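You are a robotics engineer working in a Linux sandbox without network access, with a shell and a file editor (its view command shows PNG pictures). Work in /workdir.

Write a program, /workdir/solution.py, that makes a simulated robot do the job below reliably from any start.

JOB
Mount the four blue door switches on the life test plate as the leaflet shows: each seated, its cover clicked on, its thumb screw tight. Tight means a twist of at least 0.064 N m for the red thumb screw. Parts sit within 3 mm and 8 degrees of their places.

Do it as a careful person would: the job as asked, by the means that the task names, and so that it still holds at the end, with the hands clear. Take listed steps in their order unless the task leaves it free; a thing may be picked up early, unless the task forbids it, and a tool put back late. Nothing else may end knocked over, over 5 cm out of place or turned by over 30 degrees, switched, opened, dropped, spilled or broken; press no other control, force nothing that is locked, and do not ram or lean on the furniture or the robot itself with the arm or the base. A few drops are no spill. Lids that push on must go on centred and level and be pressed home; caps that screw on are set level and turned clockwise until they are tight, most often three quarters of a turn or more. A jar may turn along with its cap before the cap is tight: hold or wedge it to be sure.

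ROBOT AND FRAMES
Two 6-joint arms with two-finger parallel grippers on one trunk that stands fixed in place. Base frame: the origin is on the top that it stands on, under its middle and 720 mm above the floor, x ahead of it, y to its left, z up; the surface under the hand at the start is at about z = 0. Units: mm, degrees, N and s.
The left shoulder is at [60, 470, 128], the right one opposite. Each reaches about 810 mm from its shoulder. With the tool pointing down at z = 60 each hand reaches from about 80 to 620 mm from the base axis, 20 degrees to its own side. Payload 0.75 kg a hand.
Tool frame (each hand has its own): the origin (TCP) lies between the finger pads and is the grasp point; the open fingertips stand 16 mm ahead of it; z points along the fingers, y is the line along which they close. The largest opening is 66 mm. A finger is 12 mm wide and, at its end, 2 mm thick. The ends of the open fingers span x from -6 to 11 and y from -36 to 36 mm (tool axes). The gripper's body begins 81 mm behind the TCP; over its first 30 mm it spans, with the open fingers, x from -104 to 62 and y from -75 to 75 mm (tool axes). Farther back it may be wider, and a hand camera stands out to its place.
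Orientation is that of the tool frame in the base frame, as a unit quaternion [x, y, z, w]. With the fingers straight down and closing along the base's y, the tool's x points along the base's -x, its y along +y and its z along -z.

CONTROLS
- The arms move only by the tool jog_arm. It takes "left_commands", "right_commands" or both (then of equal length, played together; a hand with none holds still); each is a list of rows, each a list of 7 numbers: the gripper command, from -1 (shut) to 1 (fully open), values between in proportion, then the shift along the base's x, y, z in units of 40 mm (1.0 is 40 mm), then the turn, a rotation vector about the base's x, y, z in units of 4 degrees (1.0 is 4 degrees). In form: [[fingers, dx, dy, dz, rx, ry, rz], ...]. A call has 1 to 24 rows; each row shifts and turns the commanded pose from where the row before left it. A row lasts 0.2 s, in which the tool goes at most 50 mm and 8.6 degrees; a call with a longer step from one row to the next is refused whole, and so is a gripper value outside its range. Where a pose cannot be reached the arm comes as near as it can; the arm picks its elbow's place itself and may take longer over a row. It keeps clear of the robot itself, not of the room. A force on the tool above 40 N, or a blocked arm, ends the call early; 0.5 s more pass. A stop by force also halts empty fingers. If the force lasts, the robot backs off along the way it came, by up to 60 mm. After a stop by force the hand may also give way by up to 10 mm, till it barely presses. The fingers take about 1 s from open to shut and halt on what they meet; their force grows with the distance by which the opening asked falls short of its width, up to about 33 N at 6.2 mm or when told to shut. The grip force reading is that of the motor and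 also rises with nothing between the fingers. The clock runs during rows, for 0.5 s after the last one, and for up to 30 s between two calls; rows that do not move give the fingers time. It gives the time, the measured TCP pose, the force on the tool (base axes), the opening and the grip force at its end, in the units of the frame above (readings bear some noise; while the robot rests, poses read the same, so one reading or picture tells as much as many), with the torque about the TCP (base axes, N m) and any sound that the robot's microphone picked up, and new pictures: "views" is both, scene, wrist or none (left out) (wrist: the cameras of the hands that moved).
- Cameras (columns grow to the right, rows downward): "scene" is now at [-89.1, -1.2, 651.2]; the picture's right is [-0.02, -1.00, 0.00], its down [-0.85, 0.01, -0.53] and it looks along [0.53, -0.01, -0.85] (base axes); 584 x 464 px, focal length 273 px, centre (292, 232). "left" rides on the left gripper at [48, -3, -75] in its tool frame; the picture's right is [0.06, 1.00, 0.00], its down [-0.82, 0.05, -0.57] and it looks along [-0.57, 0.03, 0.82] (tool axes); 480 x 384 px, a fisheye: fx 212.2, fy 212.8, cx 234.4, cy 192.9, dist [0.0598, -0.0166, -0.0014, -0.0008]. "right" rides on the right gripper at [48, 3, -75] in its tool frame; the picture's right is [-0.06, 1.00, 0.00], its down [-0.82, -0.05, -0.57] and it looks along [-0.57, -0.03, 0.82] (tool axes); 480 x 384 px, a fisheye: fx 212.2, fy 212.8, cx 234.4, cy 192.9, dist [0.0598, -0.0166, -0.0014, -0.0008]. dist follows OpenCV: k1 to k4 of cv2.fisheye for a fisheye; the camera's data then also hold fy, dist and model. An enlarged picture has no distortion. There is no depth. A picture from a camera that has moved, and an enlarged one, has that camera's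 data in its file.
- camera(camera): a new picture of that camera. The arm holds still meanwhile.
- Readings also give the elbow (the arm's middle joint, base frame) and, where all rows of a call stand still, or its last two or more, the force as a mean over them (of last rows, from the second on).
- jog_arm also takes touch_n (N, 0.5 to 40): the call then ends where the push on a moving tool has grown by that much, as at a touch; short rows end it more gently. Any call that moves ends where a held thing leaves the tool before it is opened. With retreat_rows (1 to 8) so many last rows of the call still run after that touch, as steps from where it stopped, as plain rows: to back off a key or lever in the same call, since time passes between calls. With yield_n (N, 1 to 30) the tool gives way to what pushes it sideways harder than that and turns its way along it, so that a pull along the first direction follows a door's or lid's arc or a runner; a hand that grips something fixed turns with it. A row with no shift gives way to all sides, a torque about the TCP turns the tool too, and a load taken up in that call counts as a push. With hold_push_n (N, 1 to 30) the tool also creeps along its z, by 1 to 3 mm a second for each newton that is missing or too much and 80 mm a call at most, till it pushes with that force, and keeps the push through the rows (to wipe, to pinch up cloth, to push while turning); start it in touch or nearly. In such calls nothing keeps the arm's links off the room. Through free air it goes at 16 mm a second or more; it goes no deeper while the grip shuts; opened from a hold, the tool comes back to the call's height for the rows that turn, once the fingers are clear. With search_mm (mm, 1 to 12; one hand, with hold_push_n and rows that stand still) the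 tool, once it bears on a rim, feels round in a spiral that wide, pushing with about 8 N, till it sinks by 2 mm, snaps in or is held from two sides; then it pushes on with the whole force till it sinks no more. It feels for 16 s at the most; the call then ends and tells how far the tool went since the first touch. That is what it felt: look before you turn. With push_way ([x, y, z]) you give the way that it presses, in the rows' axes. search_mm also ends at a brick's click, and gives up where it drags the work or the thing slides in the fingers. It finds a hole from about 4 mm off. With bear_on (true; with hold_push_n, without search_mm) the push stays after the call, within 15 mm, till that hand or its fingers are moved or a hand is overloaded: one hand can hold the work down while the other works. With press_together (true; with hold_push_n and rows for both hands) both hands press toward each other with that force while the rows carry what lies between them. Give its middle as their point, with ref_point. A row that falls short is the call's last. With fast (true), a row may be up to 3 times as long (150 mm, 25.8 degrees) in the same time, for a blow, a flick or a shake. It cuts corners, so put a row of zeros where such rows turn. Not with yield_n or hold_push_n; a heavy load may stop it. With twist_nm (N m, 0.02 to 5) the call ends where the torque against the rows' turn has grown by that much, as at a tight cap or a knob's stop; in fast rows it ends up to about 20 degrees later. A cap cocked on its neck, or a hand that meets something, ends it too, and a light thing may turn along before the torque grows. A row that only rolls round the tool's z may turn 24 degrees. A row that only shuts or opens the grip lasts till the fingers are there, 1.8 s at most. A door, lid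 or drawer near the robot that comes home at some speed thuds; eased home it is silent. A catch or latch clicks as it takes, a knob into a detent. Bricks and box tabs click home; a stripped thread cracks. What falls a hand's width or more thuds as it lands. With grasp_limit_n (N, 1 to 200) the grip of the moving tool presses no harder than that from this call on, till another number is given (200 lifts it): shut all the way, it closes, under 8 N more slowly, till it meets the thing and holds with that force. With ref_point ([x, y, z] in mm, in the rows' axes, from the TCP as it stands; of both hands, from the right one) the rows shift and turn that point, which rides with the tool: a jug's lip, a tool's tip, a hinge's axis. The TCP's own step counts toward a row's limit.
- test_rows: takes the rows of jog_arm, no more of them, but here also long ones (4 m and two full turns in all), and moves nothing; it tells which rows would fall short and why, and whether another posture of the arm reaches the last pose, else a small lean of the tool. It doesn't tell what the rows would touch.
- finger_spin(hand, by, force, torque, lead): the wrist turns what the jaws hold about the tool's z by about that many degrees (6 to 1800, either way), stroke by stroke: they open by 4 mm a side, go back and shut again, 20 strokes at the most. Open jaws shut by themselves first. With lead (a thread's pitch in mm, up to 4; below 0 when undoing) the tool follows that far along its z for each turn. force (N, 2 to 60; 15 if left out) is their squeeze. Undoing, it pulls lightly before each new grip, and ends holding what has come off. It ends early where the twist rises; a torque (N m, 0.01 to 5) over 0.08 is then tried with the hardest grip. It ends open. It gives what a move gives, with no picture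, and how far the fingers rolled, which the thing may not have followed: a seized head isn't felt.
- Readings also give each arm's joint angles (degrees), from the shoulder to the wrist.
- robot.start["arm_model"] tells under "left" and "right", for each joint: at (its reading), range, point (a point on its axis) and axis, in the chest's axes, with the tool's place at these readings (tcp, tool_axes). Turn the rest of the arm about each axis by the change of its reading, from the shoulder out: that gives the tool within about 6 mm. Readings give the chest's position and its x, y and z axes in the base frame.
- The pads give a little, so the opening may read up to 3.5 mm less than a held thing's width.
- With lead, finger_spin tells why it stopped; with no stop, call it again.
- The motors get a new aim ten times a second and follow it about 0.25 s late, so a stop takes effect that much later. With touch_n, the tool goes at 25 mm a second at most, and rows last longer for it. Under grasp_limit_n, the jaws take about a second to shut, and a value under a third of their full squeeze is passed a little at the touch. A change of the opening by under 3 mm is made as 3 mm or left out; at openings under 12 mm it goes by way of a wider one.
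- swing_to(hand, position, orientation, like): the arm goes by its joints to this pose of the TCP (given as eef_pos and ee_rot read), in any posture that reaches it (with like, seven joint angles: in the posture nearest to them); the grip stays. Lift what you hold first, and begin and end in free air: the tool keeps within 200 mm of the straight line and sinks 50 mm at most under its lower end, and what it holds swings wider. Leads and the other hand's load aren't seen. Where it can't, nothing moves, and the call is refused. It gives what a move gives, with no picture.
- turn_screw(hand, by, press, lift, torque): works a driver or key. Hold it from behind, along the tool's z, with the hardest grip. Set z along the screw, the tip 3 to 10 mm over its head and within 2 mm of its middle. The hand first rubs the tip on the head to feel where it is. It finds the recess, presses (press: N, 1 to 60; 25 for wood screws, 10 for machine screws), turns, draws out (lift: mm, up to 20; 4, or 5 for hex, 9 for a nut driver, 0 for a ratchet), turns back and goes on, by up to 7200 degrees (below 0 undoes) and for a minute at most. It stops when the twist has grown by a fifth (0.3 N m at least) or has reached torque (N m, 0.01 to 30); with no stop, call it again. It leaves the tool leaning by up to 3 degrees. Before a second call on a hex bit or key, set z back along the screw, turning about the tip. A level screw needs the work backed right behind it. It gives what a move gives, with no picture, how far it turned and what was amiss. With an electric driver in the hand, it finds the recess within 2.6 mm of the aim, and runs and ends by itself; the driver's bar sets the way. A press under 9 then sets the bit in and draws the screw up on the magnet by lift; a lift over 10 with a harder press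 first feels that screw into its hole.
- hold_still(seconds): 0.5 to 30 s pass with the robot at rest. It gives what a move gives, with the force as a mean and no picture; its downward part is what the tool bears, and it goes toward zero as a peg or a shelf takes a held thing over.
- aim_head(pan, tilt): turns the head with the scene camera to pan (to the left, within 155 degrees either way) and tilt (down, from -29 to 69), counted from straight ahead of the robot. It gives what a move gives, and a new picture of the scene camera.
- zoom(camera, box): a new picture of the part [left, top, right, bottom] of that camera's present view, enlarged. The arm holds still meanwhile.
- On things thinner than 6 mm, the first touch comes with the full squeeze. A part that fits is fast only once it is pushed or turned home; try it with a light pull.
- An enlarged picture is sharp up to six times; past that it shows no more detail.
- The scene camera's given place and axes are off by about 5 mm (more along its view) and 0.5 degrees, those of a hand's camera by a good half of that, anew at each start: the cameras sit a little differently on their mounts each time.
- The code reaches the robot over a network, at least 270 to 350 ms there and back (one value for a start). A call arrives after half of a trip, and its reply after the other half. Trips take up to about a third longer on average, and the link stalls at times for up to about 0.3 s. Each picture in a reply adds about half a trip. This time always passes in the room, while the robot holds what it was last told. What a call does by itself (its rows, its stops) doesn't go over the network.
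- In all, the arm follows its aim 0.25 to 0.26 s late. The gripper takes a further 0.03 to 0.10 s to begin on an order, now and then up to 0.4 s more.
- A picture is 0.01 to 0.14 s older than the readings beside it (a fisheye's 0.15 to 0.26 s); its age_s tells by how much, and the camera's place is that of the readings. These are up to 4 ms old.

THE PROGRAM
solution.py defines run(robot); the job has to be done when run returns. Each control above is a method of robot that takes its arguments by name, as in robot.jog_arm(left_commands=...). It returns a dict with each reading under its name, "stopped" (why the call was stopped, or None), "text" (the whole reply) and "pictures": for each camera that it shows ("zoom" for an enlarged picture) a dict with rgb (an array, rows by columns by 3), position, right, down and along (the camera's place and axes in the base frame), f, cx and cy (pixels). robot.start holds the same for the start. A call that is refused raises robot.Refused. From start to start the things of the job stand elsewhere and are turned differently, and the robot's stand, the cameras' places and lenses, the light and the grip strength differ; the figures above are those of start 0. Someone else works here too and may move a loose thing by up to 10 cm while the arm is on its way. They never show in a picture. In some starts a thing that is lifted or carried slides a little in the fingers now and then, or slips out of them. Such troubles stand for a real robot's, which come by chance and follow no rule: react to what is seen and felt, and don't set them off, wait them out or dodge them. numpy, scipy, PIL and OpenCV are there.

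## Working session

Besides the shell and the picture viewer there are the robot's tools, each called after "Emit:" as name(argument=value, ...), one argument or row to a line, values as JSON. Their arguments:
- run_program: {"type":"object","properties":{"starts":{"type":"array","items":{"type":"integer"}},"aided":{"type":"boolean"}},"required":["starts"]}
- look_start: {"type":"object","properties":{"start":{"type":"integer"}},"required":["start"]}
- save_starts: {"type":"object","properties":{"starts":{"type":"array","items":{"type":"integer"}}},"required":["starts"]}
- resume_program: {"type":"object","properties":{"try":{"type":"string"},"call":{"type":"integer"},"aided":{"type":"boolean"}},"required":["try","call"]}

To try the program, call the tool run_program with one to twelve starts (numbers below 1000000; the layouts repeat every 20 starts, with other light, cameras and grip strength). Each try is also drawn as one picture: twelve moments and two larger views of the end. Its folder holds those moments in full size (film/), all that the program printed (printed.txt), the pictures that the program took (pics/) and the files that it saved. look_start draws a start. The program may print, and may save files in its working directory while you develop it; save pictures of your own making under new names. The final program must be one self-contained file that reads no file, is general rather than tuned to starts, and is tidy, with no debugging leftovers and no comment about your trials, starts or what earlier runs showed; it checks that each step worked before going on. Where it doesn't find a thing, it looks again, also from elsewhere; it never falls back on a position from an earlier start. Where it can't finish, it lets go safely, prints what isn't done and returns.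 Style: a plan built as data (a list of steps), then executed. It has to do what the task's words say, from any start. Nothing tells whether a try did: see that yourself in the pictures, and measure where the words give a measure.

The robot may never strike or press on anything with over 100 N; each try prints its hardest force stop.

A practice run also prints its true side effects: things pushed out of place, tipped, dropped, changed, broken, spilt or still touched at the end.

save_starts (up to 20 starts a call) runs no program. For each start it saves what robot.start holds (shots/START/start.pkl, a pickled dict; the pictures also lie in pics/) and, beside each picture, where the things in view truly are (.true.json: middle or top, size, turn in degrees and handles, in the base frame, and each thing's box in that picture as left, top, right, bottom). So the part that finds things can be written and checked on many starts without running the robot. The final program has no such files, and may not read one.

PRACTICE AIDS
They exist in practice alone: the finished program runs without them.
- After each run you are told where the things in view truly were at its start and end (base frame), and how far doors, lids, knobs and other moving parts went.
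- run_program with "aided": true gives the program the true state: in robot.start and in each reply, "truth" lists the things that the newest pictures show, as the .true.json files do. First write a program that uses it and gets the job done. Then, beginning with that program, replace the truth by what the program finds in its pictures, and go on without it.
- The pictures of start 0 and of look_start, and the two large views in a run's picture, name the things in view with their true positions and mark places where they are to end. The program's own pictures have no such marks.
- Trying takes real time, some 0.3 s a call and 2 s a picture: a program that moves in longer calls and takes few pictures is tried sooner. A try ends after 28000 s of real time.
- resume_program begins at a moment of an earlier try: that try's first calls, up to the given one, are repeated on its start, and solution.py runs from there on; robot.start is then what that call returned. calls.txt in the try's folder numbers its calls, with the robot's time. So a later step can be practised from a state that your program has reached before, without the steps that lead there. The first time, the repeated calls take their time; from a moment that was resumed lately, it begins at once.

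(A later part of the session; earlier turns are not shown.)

```bash
cd /workdir; cat src/d_vision.py src/f_survey.py
```

```text
# ---------------------------------------------------------------- pictures and pose fitting

def ramp(values, low, high):
    return np.clip((values - low) / (high - low), 0, 1)


def camera_pose(data):
    axes = np.array([data["right"], data["down"], data["along"]], float).T
    return pose(Rotation.from_matrix(axes).as_matrix(), data["position"])


class Picture:
    """An undistorted picture; frame is the camera's pose in the space in which things are located."""

    def __init__(self, rgb, f, centre, frame, bright=None):
        self.rgb, self.f, self.centre, self.frame = np.asarray(rgb, np.uint8), f, centre, frame
        self.size = np.array(self.rgb.shape[1::-1])
        self.bright = bright or max(np.percentile(self.rgb[::4, ::4].max(2), 80), 60)
        self._blurred = {}

    @classmethod
    def of(cls, data, frame=None):
        return cls(data["rgb"], data["f"], np.array([data["cx"], data["cy"]]) - 0.5, camera_pose(data) if frame is None else frame)

    def around(self, points, margin):
        """The part of the picture that shows these points, with a margin in mm."""
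        pixels, margin = self.project(points), margin * self.scale(np.mean(points, 0))
        low = np.clip(pixels.min(0) - margin, 0, self.size - 24).astype(int)
        high = np.clip(pixels.max(0) + margin, low + 24, self.size).astype(int)
        return Picture(self.rgb[low[1]:high[1], low[0]:high[0]], self.f, self.centre - low, self.frame, self.bright)

    def within(self, frame):
        """The same picture, for locating things in that frame."""
        return Picture(self.rgb, self.f, self.centre, inv(frame) @ self.frame, self.bright)

    def halved(self):
        rgb = cv2.resize(self.rgb, None, fx=0.5, fy=0.5, interpolation=cv2.INTER_AREA)
        return Picture(rgb, self.f / 2, (self.centre - 0.5) / 2, self.frame, self.bright)

    @cached_property
    def stuff(self):
        """How much each pixel looks like each kind of stuff."""
        smooth = self.blurred(0.8)
        red, green, blue = np.moveaxis(np.log(smooth + 6), 2, 0)
        stuff = np.ones((8, *red.shape), np.float32)
        stuff[BLUE] = ramp(blue - green, 0.33, 0.5) * ramp(blue - red, 0.4, 0.6)
        stuff[RED] = ramp(red - green, 0.45, 0.8)
        stuff[GREEN] = ramp(green - np.maximum(red, blue), 0.08, 0.24)
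        plain = 1 - stuff[BLUE:DARK].max(0)
        stuff[DARK] = plain * ramp(smooth.max(2) / self.bright, 0.65, 0.4)
        stuff[GREY] = plain * ramp(blue - red, 0.45, 0.25)
        stuff[[STEEL, MIRROR]] = 0.3 + 0.7 * plain
        return stuff

    @cached_property
    def shade(self):
        """How bright each pixel is, compared with the bare bench around it."""
        brightness, plain = self.blurred(1.0).mean(2), self.stuff[GREY] > 0.5
        usual = np.median(brightness[plain]) if plain.any() else self.bright
        bench = cv2.medianBlur(np.where(plain & (brightness > 0.6 * usual), brightness, usual).astype(np.uint8), 61)
        return brightness / np.maximum(bench, 1)

    def covered(self, things):
        """The pixels in which these things, (body, pose) each, should show."""
        mask = np.zeros(self.rgb.shape[:2], np.uint8)
        for body, frame in things:
            for corners in body.solids:
                if apply(inv(self.frame) @ frame, corners)[:, 2].min() > 10:
                    cv2.fillConvexPoly(mask, cv2.convexHull(self.project(apply(frame, corners)).round().astype(np.int32)), 1)
        return cv2.dilate(mask, np.ones((5, 5))) > 0

    def blurred(self, sigma):
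        sigma = round(2 ** (round(2 * np.log2(sigma)) / 2), 2)
        if sigma not in self._blurred:
            self._blurred[sigma] = cv2.GaussianBlur(self.rgb.astype(np.float32), (0, 0), sigma)
        return self._blurred[sigma]

    def project(self, points):
        local = apply(inv(self.frame), points)
        return local[..., :2] / np.maximum(local[..., 2:], 1) * self.f + self.centre

    def holds(self, pixels, margin=3):
        return ((pixels >= margin) & (pixels < self.size - margin)).all(-1)

    def rays(self, pixels):
        return unit(np.insert((np.asarray(pixels) - self.centre) / self.f, 2, 1, axis=-1)) @ self.frame[:3, :3].T

    def on_level(self, pixel, z):
        """The point at height z that shows at a pixel."""
        ray = self.rays(pixel)
        return self.frame[:3, 3] + ray * (z - self.frame[2, 3]) / ray[2]

    def scale(self, point):
        """Pixels per mm at a point."""
        return self.f / max(apply(inv(self.frame), point)[2], 1)


def lookup(image, pixels):
    pixels = pixels.astype(np.float32)
    return cv2.remap(image, pixels[..., 0], pixels[..., 1], cv2.INTER_LINEAR, borderMode=cv2.BORDER_REPLICATE)


class Trace:
    """The edges of a body that a picture should show, and where it does show them."""

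    def __init__(self, picture, body, frame, screens=()):
        eye = apply(inv(frame), picture.frame[:3, 3])
        index, across, stuff = body.outline(eye, [(other, inv(frame) @ place) for other, place in screens])
        keep = picture.holds(picture.project(apply(frame, body.points[index])))
        self.picture, self.body = picture, body
        self.index, self.across, self.stuff = index[keep], across[keep], stuff[:, keep]
        self.points = body.points[self.index]
        plain = (self.stuff[0] == self.stuff[1]) & (self.stuff[0] != ANY)
        self.weight = body.length[self.index] * np.where(plain, 0.5, 1.0)
        self.scale = picture.scale(apply(frame, body.middle))
        self.lay(frame)

    def lay(self, frame):
        def project(points):
            return self.picture.project(apply(frame, points))
        self.pixels = project(self.points)
        self.tangent = unit(project(self.points + 0.1 * self.body.tangents[self.index]) - self.pixels)
        self.normal = self.tangent[:, ::-1] * [-1, 1]
        self.normal *= np.sign(((project(self.points + 0.1 * self.across) - self.pixels) * self.normal).sum(1))[:, None]

    def match(self, frame, spread):
        """Seek each edge along its normal; spread (pixels) is how far off it is likely to be."""
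        self.lay(frame)
        step = max(0.7, spread / 4)
        offsets = np.arange(-13, 14) * step
        line = self.pixels[:, None] + self.normal[:, None] * offsets[:, None]
        image = self.picture.blurred(max(0.7, 0.6 * step))
        aside = self.tangent[:, None] * max(1.5, step, 0.35 * self.scale)
        colour = sum(lookup(image, line + k * aside) for k in (-1, 0, 1)) / 3
        contrast = np.zeros(line.shape[:2])
        contrast[:, 1:-1] = norm(colour[:, 2:] - colour[:, :-2], axis=2)
        relative = contrast / (norm(colour, axis=2) + 40)
        score = np.maximum(relative - 0.008, 0) / (relative + 0.03)
        reach = int(np.clip(round(2.2 / step), 2, 3))
        for material in np.unique(self.stuff[self.stuff != ANY]):
            likeness = lookup(self.picture.stuff[material], line)
            for side, roll in ((0, reach), (1, -reach)):
                shown = np.roll(likeness, roll, 1)
                own, other = self.stuff[side] == material, self.stuff[1 - side] == material
                score[own] *= 0.1 + 0.9 * shown[own]
                if material in (BLUE, RED, GREEN):
                    score[other & ~own] *= 1 - 0.85 * shown[other & ~own]
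        score *= (contrast >= np.roll(contrast, 1, 1)) & (contrast > np.roll(contrast, -1, 1))
        score[:, :reach] = score[:, -reach:] = 0
        odds = (score * np.exp(-0.5 * (offsets / (1.5 * spread)) ** 2)) ** 2
        best = odds.argmax(1).clip(1, len(offsets) - 2)
        rows = np.arange(len(best))
        before, peak, after = (contrast[rows, best + k] for k in (-1, 0, 1))
        self.offset = offsets[best] + step * np.clip(0.5 * (after - before) / (2 * peak - before - after + 1e-6), -1, 1)
        self.target = self.pixels + self.normal * self.offset[:, None]
        self.strength = score[rows, best]
        self.trust = self.weight * self.strength * (odds[rows, best] / (odds.sum(1) + 1e-9)) ** 2

    def equations(self, frame, pivot):
        """Each edge's miss in pixels, and its change with a shift and a turn about the pivot."""
        camera = self.picture.frame
        world = apply(frame, self.points)
        local = apply(inv(camera), world)
        flat = local[:, :2] / local[:, 2:]
        miss = ((self.target - flat * self.picture.f - self.picture.centre) * self.normal).sum(1)
        slope = np.c_[self.normal, -(self.normal * flat).sum(1)] * (self.picture.f / local[:, 2:]) @ camera[:3, :3].T
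        return miss, np.c_[slope, np.radians(np.cross(world - pivot, slope))]

    @property
    def tolerance(self):
        return max(0.8, 0.22 * self.scale)


@dataclass
class Fit:
    frame: np.ndarray
    quality: float = 0.0    # share of the expected edges that were found in place; less where few are in view


def fit(picture, body, guess, spread=3.0, sigma=(10, 10, 10, 10, 10, 10), screens=()):
    """Refine a body's pose on a picture's edges.

    spread is how far off the guess may look (mm); sigma weighs the pull toward the guess (mm and degrees).
    """
    frame, stiffness = guess, np.diag(1 / np.square(sigma))
    trace = Trace(picture, body, frame, screens)
    spreads = np.geomspace(max(spread * trace.scale, 2.0), 1.5 * trace.tolerance, 4 + int(min(spread, 4)))
    for k, pixels in enumerate(spreads):
        if k in (2, len(spreads) - 1):
            trace = Trace(picture, body, frame, screens)
        if len(trace.index) < 10:
            return Fit(guess)
        trace.match(frame, pixels)
        for width in (1.5 * pixels, pixels, 0.7 * pixels):
            pivot = apply(frame, body.middle)
            miss, slope = trace.equations(frame, pivot)
            weight = trace.trust / (1 + (miss / width) ** 2) ** 2 / (3 * width ** 2)
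            drift = np.r_[apply(guess, body.middle) - pivot, rotvec(guess[:3, :3] @ frame[:3, :3].T)]
            step = np.linalg.solve(slope.T @ (slope * weight[:, None]) + stiffness, slope.T @ (miss * weight) + stiffness @ drift)
            frame = shift(*step[:3]) @ turned_about(frame, rot(step[3:]), pivot)
    miss = trace.equations(frame, pivot)[0]
    found = ramp(trace.strength, 0.1, 0.45) * np.exp(-0.5 * (miss / trace.tolerance) ** 2)
    return Fit(frame, found @ trace.weight / max(trace.weight.sum(), 150))


def search(picture, body, frames, radius, screens=(), keep=4):
    """Slide each of the poses across the picture by up to radius (mm); the best, as (score, pixel shift, pose)."""
    scale = picture.scale(apply(frames[0], body.middle))
    shrink = min(1.0, 1.3 / scale)
    image = cv2.resize(picture.blurred(max(0.7, 0.4 / shrink)), None, fx=shrink, fy=shrink, interpolation=cv2.INTER_AREA)
    level = norm(image, axis=2) + 40
    dx, dy = (cv2.Sobel(image, cv2.CV_32F, *order) / 4 / level[..., None] for order in ((1, 0), (0, 1)))
    whole = np.sqrt((dx ** 2 + dy ** 2).sum(2)) + 1e-6
    layers = []
    for heading in np.arange(8) * np.pi / 8:
        along = norm(dx * np.cos(heading) + dy * np.sin(heading), axis=2)
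        layers.append(cv2.dilate(((along / whole) ** 4 * ramp(whole, 0.015, 0.09)).astype(np.float32), np.ones((3, 3))))
    layers += [cv2.resize(layer, image.shape[1::-1], interpolation=cv2.INTER_AREA) for layer in picture.stuff]
    reach = int(radius * scale * shrink) + 1
    layers = np.pad(np.array(layers), ((0, 0), (reach, reach), (reach, reach)), constant_values=0.2)
    windows = np.lib.stride_tricks.sliding_window_view(layers, (2 * reach + 1, 2 * reach + 1), axis=(1, 2))

    def votes(layer, pixels, weight):
        u, v = np.clip(np.rint((pixels + 0.5) * shrink - 0.5).astype(int), 0, np.array(image.shape[1::-1]) - 1).T
        return np.tensordot(weight.astype(np.float32), windows[layer, v, u], 1)

    found = []
    for frame in frames:
        trace = Trace(picture, body, frame, screens)
        if len(trace.index) < 10:
            continue
        heading = np.rint(np.arctan2(trace.normal[:, 1], trace.normal[:, 0]) * 8 / np.pi).astype(int) % 8
        score = votes(heading, trace.pixels, trace.weight)
        for side, sign in ((0, -1), (1, 1)):
            border = (trace.stuff[side] != trace.stuff[1 - side]) & np.isin(trace.stuff[side], (BLUE, RED, GREEN))
            inward = sign * trace.normal[border] * max(scale, 1.5)
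            for way in (1, -1) if border.any() else ():
                score += way * votes(8 + trace.stuff[side][border], trace.pixels[border] + way * inward, trace.weight[border])
        score /= trace.weight.sum() ** 0.75
        v, u = np.unravel_index(score.argmax(), score.shape)
        found.append((score[v, u], (np.array([u, v]) - reach) / shrink, frame))
    return sorted(found, key=lambda item: -item[0])[:keep]


def slid_level(picture, body, frame, pixels):
    """The pose moved at its own height so that it shows shifted by so many pixels."""
    middle = apply(frame, body.middle)
    return shift(*(picture.on_level(picture.project(middle) + pixels, middle[2]) - middle)) @ frame


# ---------------------------------------------------------------- finding things on the bench

BENCH = box(-10, 560, -340, 480, 0, 40)     # where the things of the job may lie
LEVEL = (30, 30, 0.05, 0.05, 0.05, 20)      # how freely a thing that stands on the bench is fitted
LYING = (30, 30, 2, 8, 8, 20)               # and one that may lean on something


def sharp_picture(robot, whole, focal=1200.0):
    """One sharp picture of the bench, put together from enlarged ones that are exposed alike."""
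    corners = np.clip(whole.project(BENCH), 0, whole.size - 1).round()
    low, high = corners.min(0), corners.max(0)
    factor = focal / whole.f
    tile = (whole.size / factor).astype(int)
    counts = np.ceil((high - low) / (tile - 2)).astype(int)
    centre = (whole.centre - low) * factor
    canvas = np.zeros((*((high - low - 2) * factor).astype(int)[::-1], 3), np.uint8)
    for corner in itertools.product(*(np.linspace(a, b - size, n) for a, b, size, n in zip(low, high, tile, counts))):
        left, top = np.clip(np.round(corner), 0, whole.size - tile).astype(int).tolist()
        right, bottom = left + int(tile[0]), top + int(tile[1])
        part = Picture.of(robot.zoom(camera="scene", box=[left, top, right, bottom])["pictures"]["zoom"])
        small = cv2.resize(part.rgb, (right - left, bottom - top), interpolation=cv2.INTER_AREA)
        gain = np.median((whole.rgb[top:bottom, left:right] + 1.0) / (small + 1.0), axis=(0, 1)).astype(np.float32)
        warp = np.c_[np.eye(2) * focal / part.f, centre - part.centre * focal / part.f]
        cv2.warpAffine(np.clip(part.rgb * gain, 0, 255).astype(np.uint8), warp, canvas.shape[1::-1], canvas,
                       borderMode=cv2.BORDER_TRANSPARENT)
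    return Picture(canvas, focal, centre, part.frame)


def best(fits):
    return max(fits, key=lambda found: found.quality)


def locate(picture, body, guesses, radius, sigma=LEVEL, keep=3, screens=()):
    """The best fit of a body that lies within radius of one of the guessed poses, at about that pose's height."""
    view = picture.around(np.vstack([apply(guess, body.bounds) for guess in guesses]), radius + 8)
    fits = [fit(view, body, slid_level(view, body, guess, pixels), sigma=sigma, screens=screens)
            for _, pixels, guess in search(view, body, guesses, radius, screens, keep)]
    return best([Fit(guesses[0]), *fits])


def spots(picture, likeness, z, size, least):
    """Places at height z around which the picture is most like something, the likeliest first."""
    scale = picture.scale(picture.on_level(picture.size / 2, z))
    density = cv2.GaussianBlur(likeness.astype(np.float32), (0, 0), size / 4 * scale)
    places = []
    peaks = np.argwhere((density == cv2.dilate(density, np.ones((9, 9)))) & (density > least))
    for v, u in sorted(peaks, key=lambda peak: -density[tuple(peak)]):
        place = picture.on_level((u, v), z)
        if (BENCH[0, :2] - 60 < place[:2]).all() and (place[:2] < BENCH[-1, :2] + 60).all():
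            if all(norm(place - other) > 20 for other in places):
                places.append(place)
    return places


def find_plate(picture):
    """The plate shows as four green sockets in a row."""
    small = picture.halved()
    greens = spots(small, small.stuff[GREEN], 22, 36, 0.25)[:16]
    fits = [Fit(np.eye(4))]
    for a, b in itertools.permutations(greens, 2):
        inner = [min(norm(a + (b - a) * share - other) for other in greens) for share in (1 / 3, 2 / 3)]
        if abs(norm(a - b) - np.ptp(list(STATIONS.values()))) < 16 and max(inner) < 14:
            guess = shift(*(a + b)[:2] / 2) @ turn(z=np.degrees(np.arctan2(*(a - b)[1::-1])) - 90) @ shift(x=-2)
            fits.append(locate(picture, PLATE, [guess @ turn(z=yaw) for yaw in (-3, 0, 3)], 14, (30, 30, 8, 0.3, 0.3, 20), keep=1))
    return best(fits)


def find_leaflets(picture, plate):
    """The leaflets stand in a row behind the plate."""
    leaflets = []
    fits = [locate(picture, LEAFLET, [plate @ shift(210, y) @ turn(z=yaw) for yaw in range(-12, 13, 3)], 110, (30, 30, 3, 0.5, 1, 20), keep=2)
            for y in range(-640, 300, 160)]
    for found in sorted(fits, key=lambda found: -found.quality):
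        if found.quality > 0.35 and all(gap(found.frame, other)[0] > 300 for _, other in leaflets):
            leaflets.append((LEAFLET, found.frame))
    return leaflets


def find_blocks(picture, known):
    """The black blocks on the bench: the screw holder, the switch carrier and trays of other jobs."""
    small = picture.halved()
    dark = (small.shade < 0.55) & (small.stuff[BLUE] < 0.5) & (small.stuff[GREEN] < 0.5) & (small.stuff[RED] < 0.5) & ~small.covered(known)
    dark = cv2.morphologyEx(dark.astype(np.uint8), cv2.MORPH_OPEN, np.ones((5, 5)))
    blocks = []
    for contour in cv2.findContours(dark, cv2.RETR_EXTERNAL, cv2.CHAIN_APPROX_SIMPLE)[0]:
        outline = np.array([small.on_level(pixel, 12)[:2] for pixel in contour[:, 0]], np.float32)
        middle, (width, length), yaw = cv2.minAreaRect(outline)
        if width > length:
            width, length, yaw = length, width, yaw + 90
        if width < 18 or length < 70 or not small.holds(contour[:, 0]).all():
            continue
        guess = shift(*middle) @ turn(z=yaw)
        found, body = max(((locate(picture, body, [guess @ turn(z=a) for a in (-4, 0, 4)], 16, keep=1), body) for body in (HOLDER, CARRIER)),
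                          key=lambda item: item[0].quality)
        tray = Body([(box(-width / 2, width / 2, -length / 2, length / 2, 0, 30), DARK)])
        blocks.append((body, found.frame) if found.quality > 0.55 else (tray, guess))
    return blocks


def identify(picture, kind, place, screens, rare):
    """The best fit of a part that lies about at a place, in one of its usual or of its rare ways to rest."""
    fits = [Fit(shift(*place))]
    for lean, rarity in kind.leans.items():
        if (rarity > 0) == rare:
            found = locate(picture, kind.body, shift(*place[:2]) @ kind.resting(lean), 20, LYING, 2, screens)
            fits.append(Fit(found.frame, found.quality - rarity))
    return best(fits)


def at_rest(picture, kind, found, screens):
    """The fit with the part resting squarely on the bench, unless the picture speaks against that."""
    frame = kind.alike(found.frame)[0]
    middle = apply(frame, kind.body.middle)
    up = max((frame[:3, :3] @ rot(lean)[2] for lean in kind.leans), key=lambda up: up[2])
    frame = turned_about(frame, least_turn(up, UP), middle)
    frame = shift(*picture.on_level(picture.project(middle), middle[2] - kind.lowest(frame)) - middle) @ frame
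    rested = fit(picture, kind.body, frame, 1.5, (30, 30, 0.8, 0.4, 0.4, 20), screens)
    return rested if rested.quality > found.quality - 0.06 else found


def find_parts(picture, kind, count, known, expected):
    """Up to count loose parts of a kind among the known things; the expected poses are tried first."""
    sure, least = (0.62, 0.5) if kind.colour == GREY else (0.6, 0.3)
    small = picture.halved()
    shown = small.stuff[kind.colour] * ~small.covered([thing for thing in known if thing[0] is not PLATE])
    if kind.colour == GREY:
        shown *= (0.42 < small.shade) & (small.shade < 0.9)
    places = spots(small, shown, kind.body.middle[2], 22, 0.45 if kind.colour == GREY else 0.2)[:count + 12]
    fits = [locate(picture, kind.body, [frame], 5, LYING, 1, near(known, frame[:3, 3], 60)) for frame in expected]

    def chosen(threshold):
        parts = []
        for found in sorted(fits, key=lambda found: -found.quality):
            part = Part(kind, found.frame)
            if found.quality > threshold and all(norm(part.middle - other.middle) > 17 for other in parts):
                parts.append(part)
        return parts[:count]

    for rare, place in itertools.product((False, True), places):
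        parts = chosen(sure)
        if len(parts) < count and all(norm(part.middle - place) > 24 for part in parts):
            fits.append(identify(picture, kind, place, near(known, place, 50), rare))
    return chosen(least)


class Bench:
    """What stands where, as far as the cameras have shown."""

    def __init__(self, robot):
        self.robot, self.plate, self.correction = robot, None, np.eye(4)
        self.fixtures, self.loose, self.mounted = [], [], {}

    def things(self, without=None):
        parts = [part for part in [*self.mounted.values(), *self.loose] if part is not without]
        return self.fixtures + [(part.kind.body, part.frame) for part in parts]

    def home(self, kind, station):
        return self.plate @ shift(y=STATIONS[station]) @ kind.home

    def missing(self, kind):
        return len(STATIONS) - sum(part.kind is kind for part in [*self.mounted.values(), *self.loose])

    def pictures(self):
        whole = Picture.of(self.robot.camera(camera="scene")["pictures"]["scene"])
        sharp = sharp_picture(self.robot, whole)
        whole.frame = sharp.frame = self.correction @ sharp.frame
        return whole, sharp

    def find_plate(self):
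        """Find the plate, and from now on take the scene camera's place from it."""
        found = find_plate(self.pictures()[1])
        if found.quality < 0.45:
            raise Trouble("the plate is not in view")
        self.plate = shift(*found.frame[:2, 3]) @ turn(z=rotvec(found.frame)[2])
        self.correction = shift(z=-found.frame[2, 3]) @ self.correction

    def survey(self):
        """Look where the fixtures and the loose parts are now."""
        whole, sharp = self.pictures()
        self.fixtures = [(PLATE, self.plate), (POLE, shift()), (ARM_BASE, shift(60, 470)), (ARM_BASE, shift(60, -470))]
        self.fixtures += find_leaflets(whole, self.plate)
        before, self.loose = self.loose, []
        self.fixtures += find_blocks(sharp, self.things())
        self.add_parts(sharp, before)

    def add_parts(self, picture, expected=(), screens=()):
        """Seek the missing parts in a picture."""
        for kind in (SWITCH, SCREW, COVER):
            if self.missing(kind):
                frames = [part.frame for part in expected if part.kind is kind]
                self.loose += find_parts(picture, kind, self.missing(kind), [*self.things(), *screens], frames)
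```

```bash
cd /workdir; cat src/g_plan.py
```

```text
# ---------------------------------------------------------------- planning grasps and routes

JOINT_LOW = np.array([-30, -60, 29, -125, 14, -166])    # the range that plans keep to
JOINT_HIGH = np.array([75.5, 66, 160, 125, 120, 166])
JOINT_ZONE = np.array([3, 10, 20, 20, 15, 15])          # how near to its ends a posture gets awkward
HOVER = 45          # how far back from a part the hand looks at it
LIFT = 36           # how far a part is lifted before it travels
AT_HAND = (20, 14)  # how far a grasp may be from the one that the hand hovers over, mm and degrees
WIDE, NARROW, RELEASE = 17, 10, 11  # how much wider than a part the fingers open to take it, in tight places, and to let go
MOST_TILT = 52      # of a hand that picks or sets down
MOST_SLOPE = 0.55   # of the line along which its fingers close
TIP = np.array([2.5, 0, 16])    # between the fingertips, in the tool frame
PALM = Body([(box(-20, 20, -76, 76, -102, -76), DARK), (box(18, 63, -13, 13, -96, -73), DARK),
             (box(-108, -72, -30, 30, -140, -98), DARK), (box(-72, -36, -30, 30, -140, -110), DARK),
             (box(-36, 30, -34, 34, -235, -88), DARK)], spacing=14)
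FLOOR = Body([(box(-500, 1000, -1000, 1000, -100, 0), ANY)], spacing=500)


@cache
def hand_points(opening):
    """Points on the hand, in the tool frame, and how far each has to keep from things."""
    finger = np.vstack([box(-1.7, 8.4, 0, 1.6, 16, 16), box(-16, 16, 4, 20.5, -24, -24), box(-25, 25, 6, 25, -50, -50)])
    points = Body([(finger[::2] + [0, opening / 2, 0], DARK)], spacing=4).points
    points = np.vstack([points, points * [1, -1, 1], PALM.points])
    return points, np.minimum(0.8 + 0.1 * (TIP[2] - points[:, 2]), 12)


def clearance(arm, joints, opening, things, load=()):
    """How much room an arm and the points of its load have to spare among the things, up to 25 mm."""
    _, elbow, wrist, tool = (arm.base @ frame for frame in arm.linkage.links(joints + arm.offsets))
    points, margins = hand_points(round(opening))
    points = np.vstack([apply(tool, np.vstack([points, *load])), np.linspace(elbow[:3, 3], wrist[:3, 3], 7)])
    margins = np.r_[margins, np.full(len(points) - len(margins) - 7, 2), np.full(7, 45)]
    spare = np.min([body.distance(apply(inv(frame), points), 70) for body, frame in things], axis=0) - margins
    return min(25, np.maximum(spare, spare / (1 + margins / 10)).min())


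def tilt(tools):
    return np.degrees(np.arccos(np.clip(-tools[..., 2, 2], -1, 1)))


def level_enough(tools):
    return (tilt(tools) < MOST_TILT) & (np.abs(tools[..., 2, 1]) < MOST_SLOPE)


def effort(arm, tools):
    """How awkward tool poses are to reach and to lift from; endless where it can't be done."""
    joints = np.stack([arm.solve(tools), arm.solve(shift(z=LIFT) @ tools)])
    room = (np.minimum(joints - JOINT_LOW, JOINT_HIGH - joints) / JOINT_ZONE).min(0)
    lowest = (tools[..., 2, :3] @ PALM.corners.T).min(-1) + tools[..., 2, 3]
    possible = (room > 0).all(-1) & (lowest > 11) & (np.abs(joints[0] - joints[1]).max(-1) < 30)
    return np.where(possible, 3 * (np.maximum(1 - room, 0) ** 2).sum(-1) + (tilt(tools) / 25) ** 2 + (np.maximum(22 - lowest, 0) / 8) ** 2, np.inf)


def crowding(arm, tools, opening, things):
    """What it costs that the hand comes so near to things in these poses."""
    spare = 4
    for joints in arm.solve(np.array(tools)):
        spare = min(spare, clearance(arm, joints, opening, things))
        if spare < -3:
            return np.inf
    return ((4 - spare) / 2) ** 2


def route(arm, goal, things, load=()):
    """Postures by which an arm gets to a goal posture with room to spare: it rises and draws back as far as it has to."""
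    things = [*things, (FLOOR, np.eye(4))]

    def spare(joints):
        return clearance(arm, joints, arm.opening if arm.holding else max(arm.opening, 33 * (arm.grip + 1)), things, load)

    def shortfall(postures):
        ends = [(spare(end), arm.tool(end)) for end in (arm.read, goal)]
        worst = 0
        for start, end in zip([arm.read, *postures], postures):
            for joints in arm.between(start, end, 22, 10):
                wanted = min(22, *(room + 0.3 * gap(tool, arm.tool(joints))[0] for room, tool in ends))
                worst = max(worst, wanted - 3 - spare(joints))
        return worst

    options = []
    for rise, draw in ((0, 0), (5, 0), (10, 0), (8, 8), (17, 0), (17, 12), (26, 20), (36, 34)):
        raised = [np.clip(end + [0, -rise, draw, 0, 0, 0], np.minimum(end, JOINT_LOW), np.maximum(end, JOINT_HIGH)) for end in (arm.read, goal)]
        postures = [*raised, goal] if rise else [goal]
        options.append((shortfall(postures), postures))
        if options[-1][0] <= 0:
            break
    return min(options, key=lambda option: option[0])[1]


@cache
def pinch_grasps(kind):
    """Tool poses in a part's frame that close on it, and the pinch that each uses."""
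    grasps, pinches = [], []
    for pinch, pitch, side in itertools.product(kind.pinches, range(0, 360, 5), (1, -1)):
        way = rot(pinch.axis * pitch) @ (-X if pinch.axis is Z else -Z)
        grasps.append(pose(np.c_[np.cross(side * pinch.axis, way), side * pinch.axis, way], pinch.centre) @ shift(*Z * pinch.depth - TIP))
        pinches.append(pinch)
    return np.array(grasps), pinches


@dataclass
class Move:
    """How an arm is to take a part, and where the part is to go."""
    arm: Arm
    part: Part
    pinch: Pinch
    opening: float
    tool: np.ndarray    # the tool's pose on the part as it lies
    grasp: np.ndarray   # the same in the part's frame
    cost: float
    goal: np.ndarray = None
    mounts: bool = False

    @property
    def hover(self):
        return self.tool @ shift(z=-HOVER)


def ways_to_take(arm, part, failures):
    """Every way in which the arm could close on the part, things around it aside."""
    grasps, pinches = pinch_grasps(part.kind)
    widths, depths, is_spare = np.array([(pinch.width, pinch.depth, pinch is not pinches[0]) for pinch in pinches]).T
    is_axial = np.array([pinch.axis is Z for pinch in pinches])
    hidden = ramp((grasps @ arm.mount)[:, 0, 3], -35, -10) * (part.kind is SWITCH)    # its tab hides it from the camera
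    floor, moves = part.kind.lowest(part.frame), []
    for spin, frame in enumerate(part.kind.alike(part.frame)):
        tools = frame @ grasps
        slope = np.abs(tools[:, 2, 1])
        openings = np.minimum(widths + np.where(slope < 0.2, WIDE, NARROW), 66)
        lowest = tools[:, 2, :3] @ TIP + tools[:, 2, 3] - 5.4 * np.abs(tools[:, 2, 0]) - (openings / 2 + 1.6) * slope
        back = np.maximum(floor + 1.2 - lowest, 0) / np.maximum(-tools[:, 2, 2], 0.1)
        tools[:, :3, 3] -= tools[:, :3, 2] * back[:, None]
        usable = np.flatnonzero(level_enough(tools) & (back < depths) & ~(is_axial & (spin > 0)))
        if len(usable):
            costs = effort(arm, tools[usable]) + (6 * (back / depths) ** 2 + (slope / 0.25) ** 2 + 3 * is_spare + 6 * hidden)[usable]
            moves += [Move(arm, part, pinches[k], openings[k], tools[k], inv(frame) @ tools[k], cost)
                      for k, cost in zip(usable, costs) if np.isfinite(cost)]
    if moves:
        tools = np.array([move.tool for move in moves])
        extra = sum(5 * close(tools, tool, 15, 20) for tool in failures) - 3 * close(tools, arm.pose @ shift(z=HOVER), *AT_HAND)
        for move, cost in zip(moves, extra):
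            move.cost += cost
    return moves


def roomiest(moves, onward, things, count=16):
    """The best moves once room for the hand is counted; onward is the least that each will cost afterwards."""
    ranked, totals = [], onward + [move.cost for move in moves]
    for k in np.argsort(totals)[:200]:
        if not np.isfinite(totals[k]) or (len(ranked) >= count and totals[k] >= ranked[count - 1][0]):
            break
        move = moves[k]
        tools = [move.tool, move.tool @ shift(z=-18), move.hover]
        cost, opening = crowding(move.arm, tools, move.opening, things), move.opening
        if cost > 1.5:
            narrow = move.pinch.width + NARROW
            cost, opening = min((cost, opening), (1.5 + crowding(move.arm, tools, narrow, things), narrow))
        if np.isfinite(cost):
            ranked.append((totals[k] + cost, replace(move, cost=move.cost + cost, opening=opening)))
            ranked.sort(key=lambda item: item[0])
    return [move for _, move in ranked[:count]]


def cheapest(moves, goals, price, things):
    """The move and goal that cost least; price tells what the tool's poses at the goals cost."""
    if not moves:
        return None
    tools = goals @ np.array([move.grasp for move in moves])[:, None]
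    costs, checked = price(tools) + [[move.cost] for move in moves], set()
    while len(checked) < 200 and np.isfinite(costs.min()):
        row, column = pair = np.unravel_index(costs.argmin(), costs.shape)
        move = moves[row]
        if pair in checked:
            return replace(move, goal=goals[column], cost=costs[pair])
        checked.add(pair)
        costs[pair] += crowding(move.arm, [tools[pair], tools[pair] @ shift(z=-25)], move.pinch.width + RELEASE, things)
    return None


def mounting_effort(arm, kind, tools, slack=0):
    return np.where(tilt(tools) < kind.most_tilt + slack, effort(arm, tools) + 2 * (tilt(tools) / kind.most_tilt) ** 2, np.inf)


def plan_mounting(arm, part, home, things, failures):
    """The best way for an arm to take a part straight to its home, if there is one."""
    moves = [move for move in ways_to_take(arm, part, failures) if move.pinch is part.kind.pinches[0]]
    if not moves:
        return None
    goals, price = part.kind.alike(home), partial(mounting_effort, arm, part.kind)
    onward = price(goals @ np.array([move.grasp for move in moves])[:, None]).min(1)
    move = cheapest(roomiest(moves, onward, things), goals, price, things)
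    return move and replace(move, mounts=True)


def free_places(arms, part, lean, home, things):
    """Poses in which a part could be laid on the bench, and how much trouble it would still be to mount it from each."""
    kind = part.kind
    grid = at_height(np.array(list(itertools.product(range(110, 460, 25), range(-250, 380, 25)))), 5)
    room = np.min([body.distance(apply(inv(frame), grid), 75) for body, frame in things], axis=0)
    free = (room > 33) & (norm(grid - home[:3, 3], axis=1) < 260)
    goals = np.array([shift(x, y) for x, y, _ in grid[free]])[:, None] @ kind.resting(lean, 30)
    values = 60 + 200 * kind.leans[lean] + norm(goals[..., :3, 3] - home[:3, 3], axis=-1) / 15
    grasps, pinches = pinch_grasps(kind)
    handy = level_enough(goals[0, 0] @ grasps) & (np.abs((goals[0, 0] @ grasps)[:, 2, 1]) < 0.1)
    direct = handy & (tilt(goals[0, 0] @ grasps) < MOST_TILT - 8) & [pinch is pinches[0] and k % 4 < 2 for k, pinch in enumerate(pinches)]
    righting = handy & level_enough(kind.resting(next(iter(kind.leans)))[0] @ grasps) & (kind.leans[lean] > 0)
    for arm in arms:
        onward = mounting_effort(arm, kind, kind.alike(home) @ grasps[:, None]).min(1)
        for grasp, cost in zip(grasps, np.minimum(np.where(direct, onward, np.inf), np.where(righting, 25, np.inf))):
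            if np.isfinite(cost):
                values = np.minimum(values, cost + 1.5 * effort(arm, goals @ grasp))
    wanted_room = 75 if kind.leans[lean] else 55
    values += ((np.maximum(wanted_room - room, 0) / 10) ** 2 + norm(grid - part.middle, axis=1) / 150)[free, None]
    return goals.reshape(-1, 4, 4), values.ravel()


def plan_setting_down(arms, moves, home, things):
    """The best of the moves, all of one part, that lays it where it is easier to mount."""
    part, plans = moves[0].part, []
    for lean, rarity in part.kind.leans.items():
        if rarity and any(plans):
            break
        goals, values = free_places(arms, part, lean, home, things)
        values[close(goals, part.frame, 30, 25)] = np.inf
        for arm in {move.arm for move in moves}:
            def price(tools):
                return np.where(level_enough(tools), values + effort(arm, tools) + (tools[..., 2, 1] / 0.25) ** 2, np.inf)
            own = [move for move in moves if move.arm is arm]
            tools = goals[0] @ np.array([move.grasp for move in own])
            onward = np.where(level_enough(tools), (tilt(tools) / 25) ** 2, np.inf)
            plans.append(cheapest(roomiest(own, onward, things), goals, price, things))
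    return min(filter(None, plans), key=lambda move: move.cost, default=None)


def plan_views(arm, plate, things, count):
    """Tool poses from which the hand camera sees the plate, as unlike in posture as can be."""
    views = np.array([plate @ shift(10, y, 25) @ turn(z=yaw) @ DOWN @ turn(y=pitch) @ turn(x=roll) @ shift(z=-90)
                      for y in (-60, 0, 60) for yaw in range(0, 360, 30) for pitch in (-20, 0, 20) for roll in (-15, 0, 15)])
    costs = effort(arm, views)
    views = [views[k] for k in np.argsort(costs)[:150] if np.isfinite(costs[k]) and clearance(arm, arm.solve(views[k]), 66, things) > 20]
    joints, chosen = arm.solve(np.array(views)) * (3, 1, 1, 1, 1, 0.4), [0]
    while len(chosen) < count:
        chosen.append(norm(joints[:, None] - joints[chosen], axis=2).min(1).argmax())
    return [views[k] for k in chosen]
```

```bash
cd /workdir; cat src/h_job.py
```

```text
# ---------------------------------------------------------------- the job

OVER = 28   # how high over its home a part is lined up
DESCENT = {SWITCH: ((0, 18), (-0.5, 10), (-1.5, 4), (-1.5, -2)),    # the way home, as (x, z) from there
           COVER: ((0, 21), (0, 12), (0, 6), (0, 1)),
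           SCREW: ((0, 11), (0, 4), (0, -1.5))}
SURE = {SWITCH: 0.68, COVER: 0.7, SCREW: 0.6}       # the quality of a fit from close by that needs no second thought
PLAUSIBLE = {SWITCH: 0.35, COVER: 0.45, SCREW: 0.35}
AS_TAKEN = (1, 0.8, 0.8, 1.5, 1.2, 1.5)     # how freely a held part is fitted, in the tool frame,
SLID = (4, 0.8, 4, 3, 8, 2)                 # and one that has slid in the fingers
STROKE = 160        # the wrist turns a screw from minus to plus this angle
TWIST = 0.1         # N m at which a screw counts as tight
THREAD = 1420       # degrees from a screw that stands in its hole to a tight one
SINKING = 3.5       # and how far it sinks meanwhile


class Job:
    """The steps of the job. Each checks its result, and raises Trouble where it is not as it should be."""

    def __init__(self, robot):
        self.robot, self.bench = robot, Bench(robot)
        self.arms = {side: Arm(robot, side) for side in ("left", "right")}
        self.carried = None     # the move of the part that a hand holds
        self.failures = []      # tool poses at which taking a part did not work out
        self.turned = {}        # how far each screw has been turned
        self.surveyed = None    # the kind of part for which the bench was last surveyed

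    # ------------------------------------------------ moving about

    def go(self, arm, tool):
        for other in self.arms.values():
            if other is not arm:
                self.park(other)
        load = [apply(inv(self.carried.grasp), self.carried.part.kind.body.points[::6])] if self.carried else []
        arm.travel(route(arm, arm.solve(tool), self.bench.things(), load))

    def park(self, arm):
        rest = arm.linkage.solve(shift(250, arm.linkage.shoulder[1], 220) @ DOWN)
        if np.abs(arm.read - rest).max() > 3:
            arm.travel([*route(arm, np.r_[arm.read[0], rest[1:]], self.bench.things()), rest])

    def clear_hands(self):
        for arm in self.arms.values():
            self.park(arm)

    def wake(self):
        for arm in self.arms.values():
            arm.anchor()
        self.clear_hands()

    def recover(self):
        """Get both hands free and out of the way, whatever they were at."""
        self.surveyed = None
        for arm in self.arms.values():
            arm.relax()
            if arm.holding and self.carried and self.carried.arm is arm:
                arm.glide(shift(z=OVER) @ arm.pose)
                self.lay_aside(self.carried, self.bench.plate)
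            elif arm.pose[2, 3] < 100:
                self.let_go(arm)
        self.carried = None
        self.clear_hands()

    # ------------------------------------------------ looking

    def find_plate(self):
        self.robot.aim_head(pan=0, tilt=62)
        self.bench.find_plate()
        self.survey(SWITCH)

    def survey(self, kind):
        self.clear_hands()
        self.bench.survey()
        self.surveyed = kind

    def calibrate(self, side):
        """Learn how far an arm's readings are off, from several views of the plate."""
        arm, plate = self.arms[side], self.bench.plate
        arm.set_opening(66)
        if arm.measure_mount() < 0.4:
            raise Trouble(f"the {side} camera does not show its fingers")
        for count, view in enumerate(plan_views(arm, plate, self.bench.things(), 9)):
            self.go(arm, view if arm.sightings else view @ shift(z=-40))
            picture = arm.look(apply(plate, PLATE.bounds) if not arm.sightings else apply(arm.pose, box(-30, 70, -60, 60, 50, 50)))
            radius, angle = (14, 3) if arm.sightings else (40, 6)
            guesses = [plate @ turn(z=yaw) for yaw in np.arange(-angle, angle + 1, 3)]
            found = locate(picture, PLATE, guesses, radius, (radius,) * 3 + (angle,) * 3, 2, [arm.fingers])
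            found = fit(picture, PLATE, found.frame, 1.5, screens=[arm.fingers])
            if found.quality > 0.45:
                arm.calibrate(found.frame, plate)
                if len(arm.sightings) >= 5 and gap(found.frame, plate)[0] < 3:
                    return
        arm.sightings.clear()
        raise Trouble(f"the views of the {side} camera do not agree")

    def inspect(self, arm, part):
        """Find a loose part anew, from close by."""
        kind, middle = part.kind, part.middle
        picture = arm.look(middle + box(-34, 34, -34, 34, -8, 8))
        screens = [arm.fingers, *near(self.bench.things(part), middle, 60)]
        found = locate(picture, kind.body, [turned_about(part.frame, rot(UP * yaw), middle) for yaw in (-8, 0, 8)], 14, LYING, 2, screens)
        for rare in (False, True):
            if found.quality < SURE[kind] - 0.1 * rare:
                found = best([found, identify(picture, kind, middle, screens, rare)])
        if found.quality < PLAUSIBLE[kind]:
            raise Trouble(f"the {kind.name} is not where it was")
        part.frame = at_rest(picture, kind, found, screens).frame

    def measure_grasp(self, move, picture):
        """Find how the held part sits in the fingers."""
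        arm, kind = move.arm, move.part.kind
        picture, held, screens = picture.within(arm.pose), inv(move.grasp), [(make_fingers(arm.opening), np.eye(4))]
        found = fit(picture, kind.body, held, 1.5, AS_TAKEN, screens)
        for pitch in (0, -12, 12, -25, 25):
            if not pitch or found.quality < SURE[kind] - 0.15:
                slid = fit(picture, kind.body, turned_about(held, rot(Y * pitch), TIP - 4 * Z), 4, SLID, screens)
                found = best([found, Fit(slid.frame, slid.quality - 0.07)])
        if found.quality < PLAUSIBLE[kind]:
            raise Trouble(f"the {kind.name} does not show in the fingers")
        move.grasp, move.part.frame = inv(found.frame), arm.pose @ found.frame

    def sight(self, arm, station, others=()):
        """A picture of a station, and how the plate in it lies off its place; others are parts in front of it."""
        plate = self.bench.plate
        points = [apply(plate @ shift(y=STATIONS[station]), box(-30, 50, -48, 48, 12, 40))]
        picture = arm.look(np.vstack(points + [apply(part.frame, part.kind.body.bounds) for part in others]))
        screens = [arm.fingers, *((part.kind.body, part.frame) for part in [*self.bench.mounted.values(), *others])]
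        found = locate(picture, PLATE, [plate], 8, (5, 5, 5, 1, 1, 1), 1, screens)
        if found.quality < 0.3:
            raise Trouble("the plate does not show in the hand camera")
        return picture, found.frame @ inv(plate)

    def check(self, arm, station, part):
        """See that a part sits at its home; returns how the plate lies off its place."""
        kind, home = part.kind, self.bench.home(part.kind, station)
        self.bench.mounted.pop((kind, station), None)
        picture, offset = self.sight(arm, station, [part])
        screens = [arm.fingers, *((body, offset @ frame) for body, frame in near(self.bench.things(), part.middle, 40))]
        found = locate(picture, kind.body, [offset @ part.frame], 6, (3, 3, 3, 5, 5, 5), 1, screens)
        part.frame = inv(offset) @ found.frame
        distance = norm(part.middle - apply(home, kind.body.middle))
        angle = angle_between(part.frame[:3, 2], UP) if kind is SCREW else gap(part.frame, home)[1]
        if found.quality < PLAUSIBLE[kind] or distance > 2.8 or angle > 7:
            raise Trouble(f"the {kind.name} does not sit at its place")
        self.bench.mounted[kind, station] = part
        return offset

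    # ------------------------------------------------ taking parts and laying them down

    def choose(self, parts, home):
        """The best move that brings one of the parts to its home, or nearer to that."""
        arms, things = self.arms.values(), self.bench.things
        moves = [plan_mounting(arm, part, home, things(part), self.failures) for part in parts for arm in arms]
        for part in parts if all(move.cost > 22 for move in filter(None, moves)) else ():
            ways = [move for arm in arms for move in ways_to_take(arm, part, self.failures)]
            moves.append(ways and plan_setting_down(arms, ways, home, things(part)))
        return min(filter(None, moves), key=lambda move: move.cost + 8 * (not move.mounts) + move.part.middle[1] / 100, default=None)

    def approach(self, kind, home):
        """Bring a hand over a part, and settle there how to take it."""
        if self.surveyed is not kind:
            self.survey(kind)
        parts = [part for part in self.bench.loose if part.kind is kind]
        move = self.choose(parts, home)
        for _ in range(4):
            if not move:
                break
            arm, hover = move.arm, move.hover
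            arm.grip = move.opening / 33 - 1
            self.go(arm, hover)
            self.inspect(arm, move.part)
            move = self.choose([move.part], home) or self.choose(parts, home)
            if move and move.arm is arm and close(move.hover, hover, *AT_HAND):
                return move
        raise Trouble(f"no {kind.name} is within reach" if parts else f"no {kind.name} is in view")

    def pick_up(self, move):
        arm, part = move.arm, move.part
        self.failures.append(move.tool)
        arm.grip = move.opening / 33 - 1
        arm.glide(move.tool @ shift(z=-28), 8)
        for back in (12, 3):
            arm.glide(move.tool @ shift(z=-back))
        arm.settle(move.tool, TIP, 1.2, 1.0, 4)
        if norm(apply(arm.pose, TIP) - apply(move.tool, TIP)) > 3.5:
            raise Trouble(f"the fingers do not get round the {part.kind.name}")
        arm.set_opening(0)
        if not -4.5 < arm.opening - move.pinch.width < 2:
            raise Trouble(f"the fingers shut to {arm.opening} mm on the {part.kind.name}")
        move.grasp, self.carried = inv(part.frame) @ move.tool, move
        self.bench.loose.remove(part)
        arm.glide(shift(z=LIFT) @ move.tool, 8)
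        self.measure_grasp(move, arm.look(apply(arm.pose @ inv(move.grasp), part.kind.body.bounds), 60))

    def let_go(self, arm):
        """Open the fingers a little and draw them back."""
        if arm.grip < -0.9:
            arm.set_opening(arm.opening + RELEASE + 1)
        self.carried = None
        arm.glide(arm.pose @ shift(z=-HOVER), 8)

    def lay_aside(self, move, home):
        """Lay the held part on the bench where it is best taken from anew."""
        arm, part = move.arm, move.part
        plan = plan_setting_down(self.arms.values(), [replace(move, tool=arm.pose, cost=0)], home, self.bench.things())
        if not plan:
            raise Trouble(f"there is no place for the {part.kind.name}")
        tool = plan.goal @ move.grasp
        self.go(arm, shift(z=OVER) @ tool)
        for height in (8, 0.5):
            arm.glide(shift(z=height) @ tool)
        arm.relax()
        part.frame = plan.goal
        self.bench.loose.append(part)
        self.let_go(arm)

    # ------------------------------------------------ mounting

    def mount(self, kind, station):
        """Bring a part to its home at a station, laying it down on the way where it has to be taken otherwise."""
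        home = self.bench.home(kind, station)
        for _ in range(5):
            move = self.approach(kind, home)
            self.pick_up(move)
            price = partial(mounting_effort, move.arm, kind, slack=6)
            plan = move.mounts and cheapest([move], kind.alike(home), price, self.bench.things())
            if plan:
                move.goal = plan.goal
                return self.put_in(move, station)
            self.lay_aside(move, home)
        raise Trouble(f"no grasp fits the {kind.name} to its place")

    def put_in(self, move, station):
        arm, part = move.arm, move.part
        self.go(arm, shift(z=OVER) @ move.goal @ move.grasp)
        for _ in range(3):
            part.frame = arm.pose @ inv(move.grasp)
            picture, offset = self.sight(arm, station, [part])
            self.measure_grasp(move, picture)
            home = offset @ move.goal
            height = self.lower(move, home)
            if self.snap_on(move, home) if part.kind is COVER else height < 3:
                part.frame = move.goal
                self.let_go(arm)
                return self.check(arm, station, part)
            arm.glide(shift(z=OVER) @ arm.pose)
        raise Trouble(f"the {part.kind.name} does not go into its place")

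    @staticmethod
    def height(move, home):
        return (inv(home) @ move.arm.pose @ inv(move.grasp))[2, 3]

    def lower(self, move, home):
        """Lower the held part to its home till something holds it up; returns how high over it it is then."""
        (x, z), *path = DESCENT[move.part.kind]
        move.arm.settle(home @ shift(x, 0, z) @ move.grasp, inv(move.grasp)[:3, 3])
        for x, z in path:
            move.arm.glide(home @ shift(x, 0, z) @ move.grasp, 3)
            if self.height(move, home) > z + 4.5:
                break
        move.arm.relax()
        return self.height(move, home)

    def snap_on(self, move, home):
        """Press the held cover on till it clicks, feeling round for the switch where it rests too high."""
        arm, before = move.arm, move.arm.snaps
        if self.height(move, home) > 6:
            return False
        for force, rows, options in ((30, 10, {}), (22, 3, {"search_mm": 3}), (30, 10, {})):
            arm.push_down(force, rows, **options)
            if arm.snaps > before:
                return True
        return False

    def tighten(self, station):
        """Turn a screw in, stroke by stroke, till the wrist has felt it tight twice."""
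        part = self.bench.mounted[SCREW, station]
        head = self.bench.home(SCREW, station) @ shift(z=40)
        tools = head @ np.array([turn(z=yaw) @ DOWN for yaw in range(0, 360, 30)])
        arm = min(self.arms.values(), key=lambda arm: effort(arm, tools).min())
        tool = min(tools, key=lambda tool: abs(arm.solve(tool)[5]))
        tool = tool @ turn(z=-STROKE - arm.linkage.sign * arm.solve(tool)[5]) @ shift(x=-1)
        arm.grip = 30 / 33 - 1
        self.go(arm, shift(z=OVER) @ tool)
        tool = self.check(arm, station, part) @ tool
        arm.glide(shift(z=16) @ tool)
        turned, tight = self.turned.get(station, 0), 0
        while tight < 2:
            if turned > THREAD + 1000:
                raise Trouble("the screw does not get tight")
            arm.settle(shift(z=-0.6 * SINKING * min(turned / THREAD, 1)) @ tool, TIP - 4 * Z)
            arm.relax()
            arm.set_opening(0)
            if not 16 < arm.opening < 21:
                raise Trouble(f"the fingers shut to {arm.opening} mm on the screw")
            try:
                arm.roll(STROKE, 22 if turned < THREAD - 600 and not tight else 7, twist_nm=TWIST)
                tight = 0
            except Tight:
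                tight = tight + 1 if arm.rolled < 40 - STROKE else 1
            turned = self.turned[station] = turned + arm.rolled + STROKE
            arm.set_opening(30)
            arm.roll(-STROKE, 22)
        self.let_go(arm)
        part.frame = shift(z=-SINKING) @ part.frame


# ---------------------------------------------------------------- the plan

ATTEMPTS = 8


@dataclass
class Step:
    name: str
    action: object
    arguments: tuple = ()


PLAN = [Step("draw the arms back", Job.wake),
        Step("find the plate and the parts", Job.find_plate),
        *(Step(f"calibrate the {side} arm", Job.calibrate, (side,)) for side in ("left", "right")),
        *(Step(f"seat the switch at {station}", Job.mount, (SWITCH, station)) for station in STATIONS),
        *(Step(f"click on the cover at {station}", Job.mount, (COVER, station)) for station in STATIONS),
        *(step for station in STATIONS for step in (Step(f"put in the screw at {station}", Job.mount, (SCREW, station)),
                                                    Step(f"tighten the screw at {station}", Job.tighten, (station,)))),
        Step("clear the hands", Job.clear_hands)]


def attempt(job, name, action, *arguments):
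    """Whether an action went through without trouble."""
    try:
        action(job, *arguments)
        return True
    except (Trouble, job.robot.Refused) as trouble:
        print(f"{name}: {trouble}")
        return False


def carry_out(job, step):
    """Whether a step got done; after each trouble the hands are freed before it is tried again."""
    for _ in range(ATTEMPTS):
        if attempt(job, step.name, step.action, *step.arguments):
            return True
        any(attempt(job, "free the hands", Job.recover) for _ in range(3))
    return False


def run(robot):
    job = Job(robot)
    for index, step in enumerate(PLAN):
        if not carry_out(job, step):
            print("Not done:", "; ".join(step.name for step in PLAN[index:]))
            return
    print("All four switches are mounted.")
```

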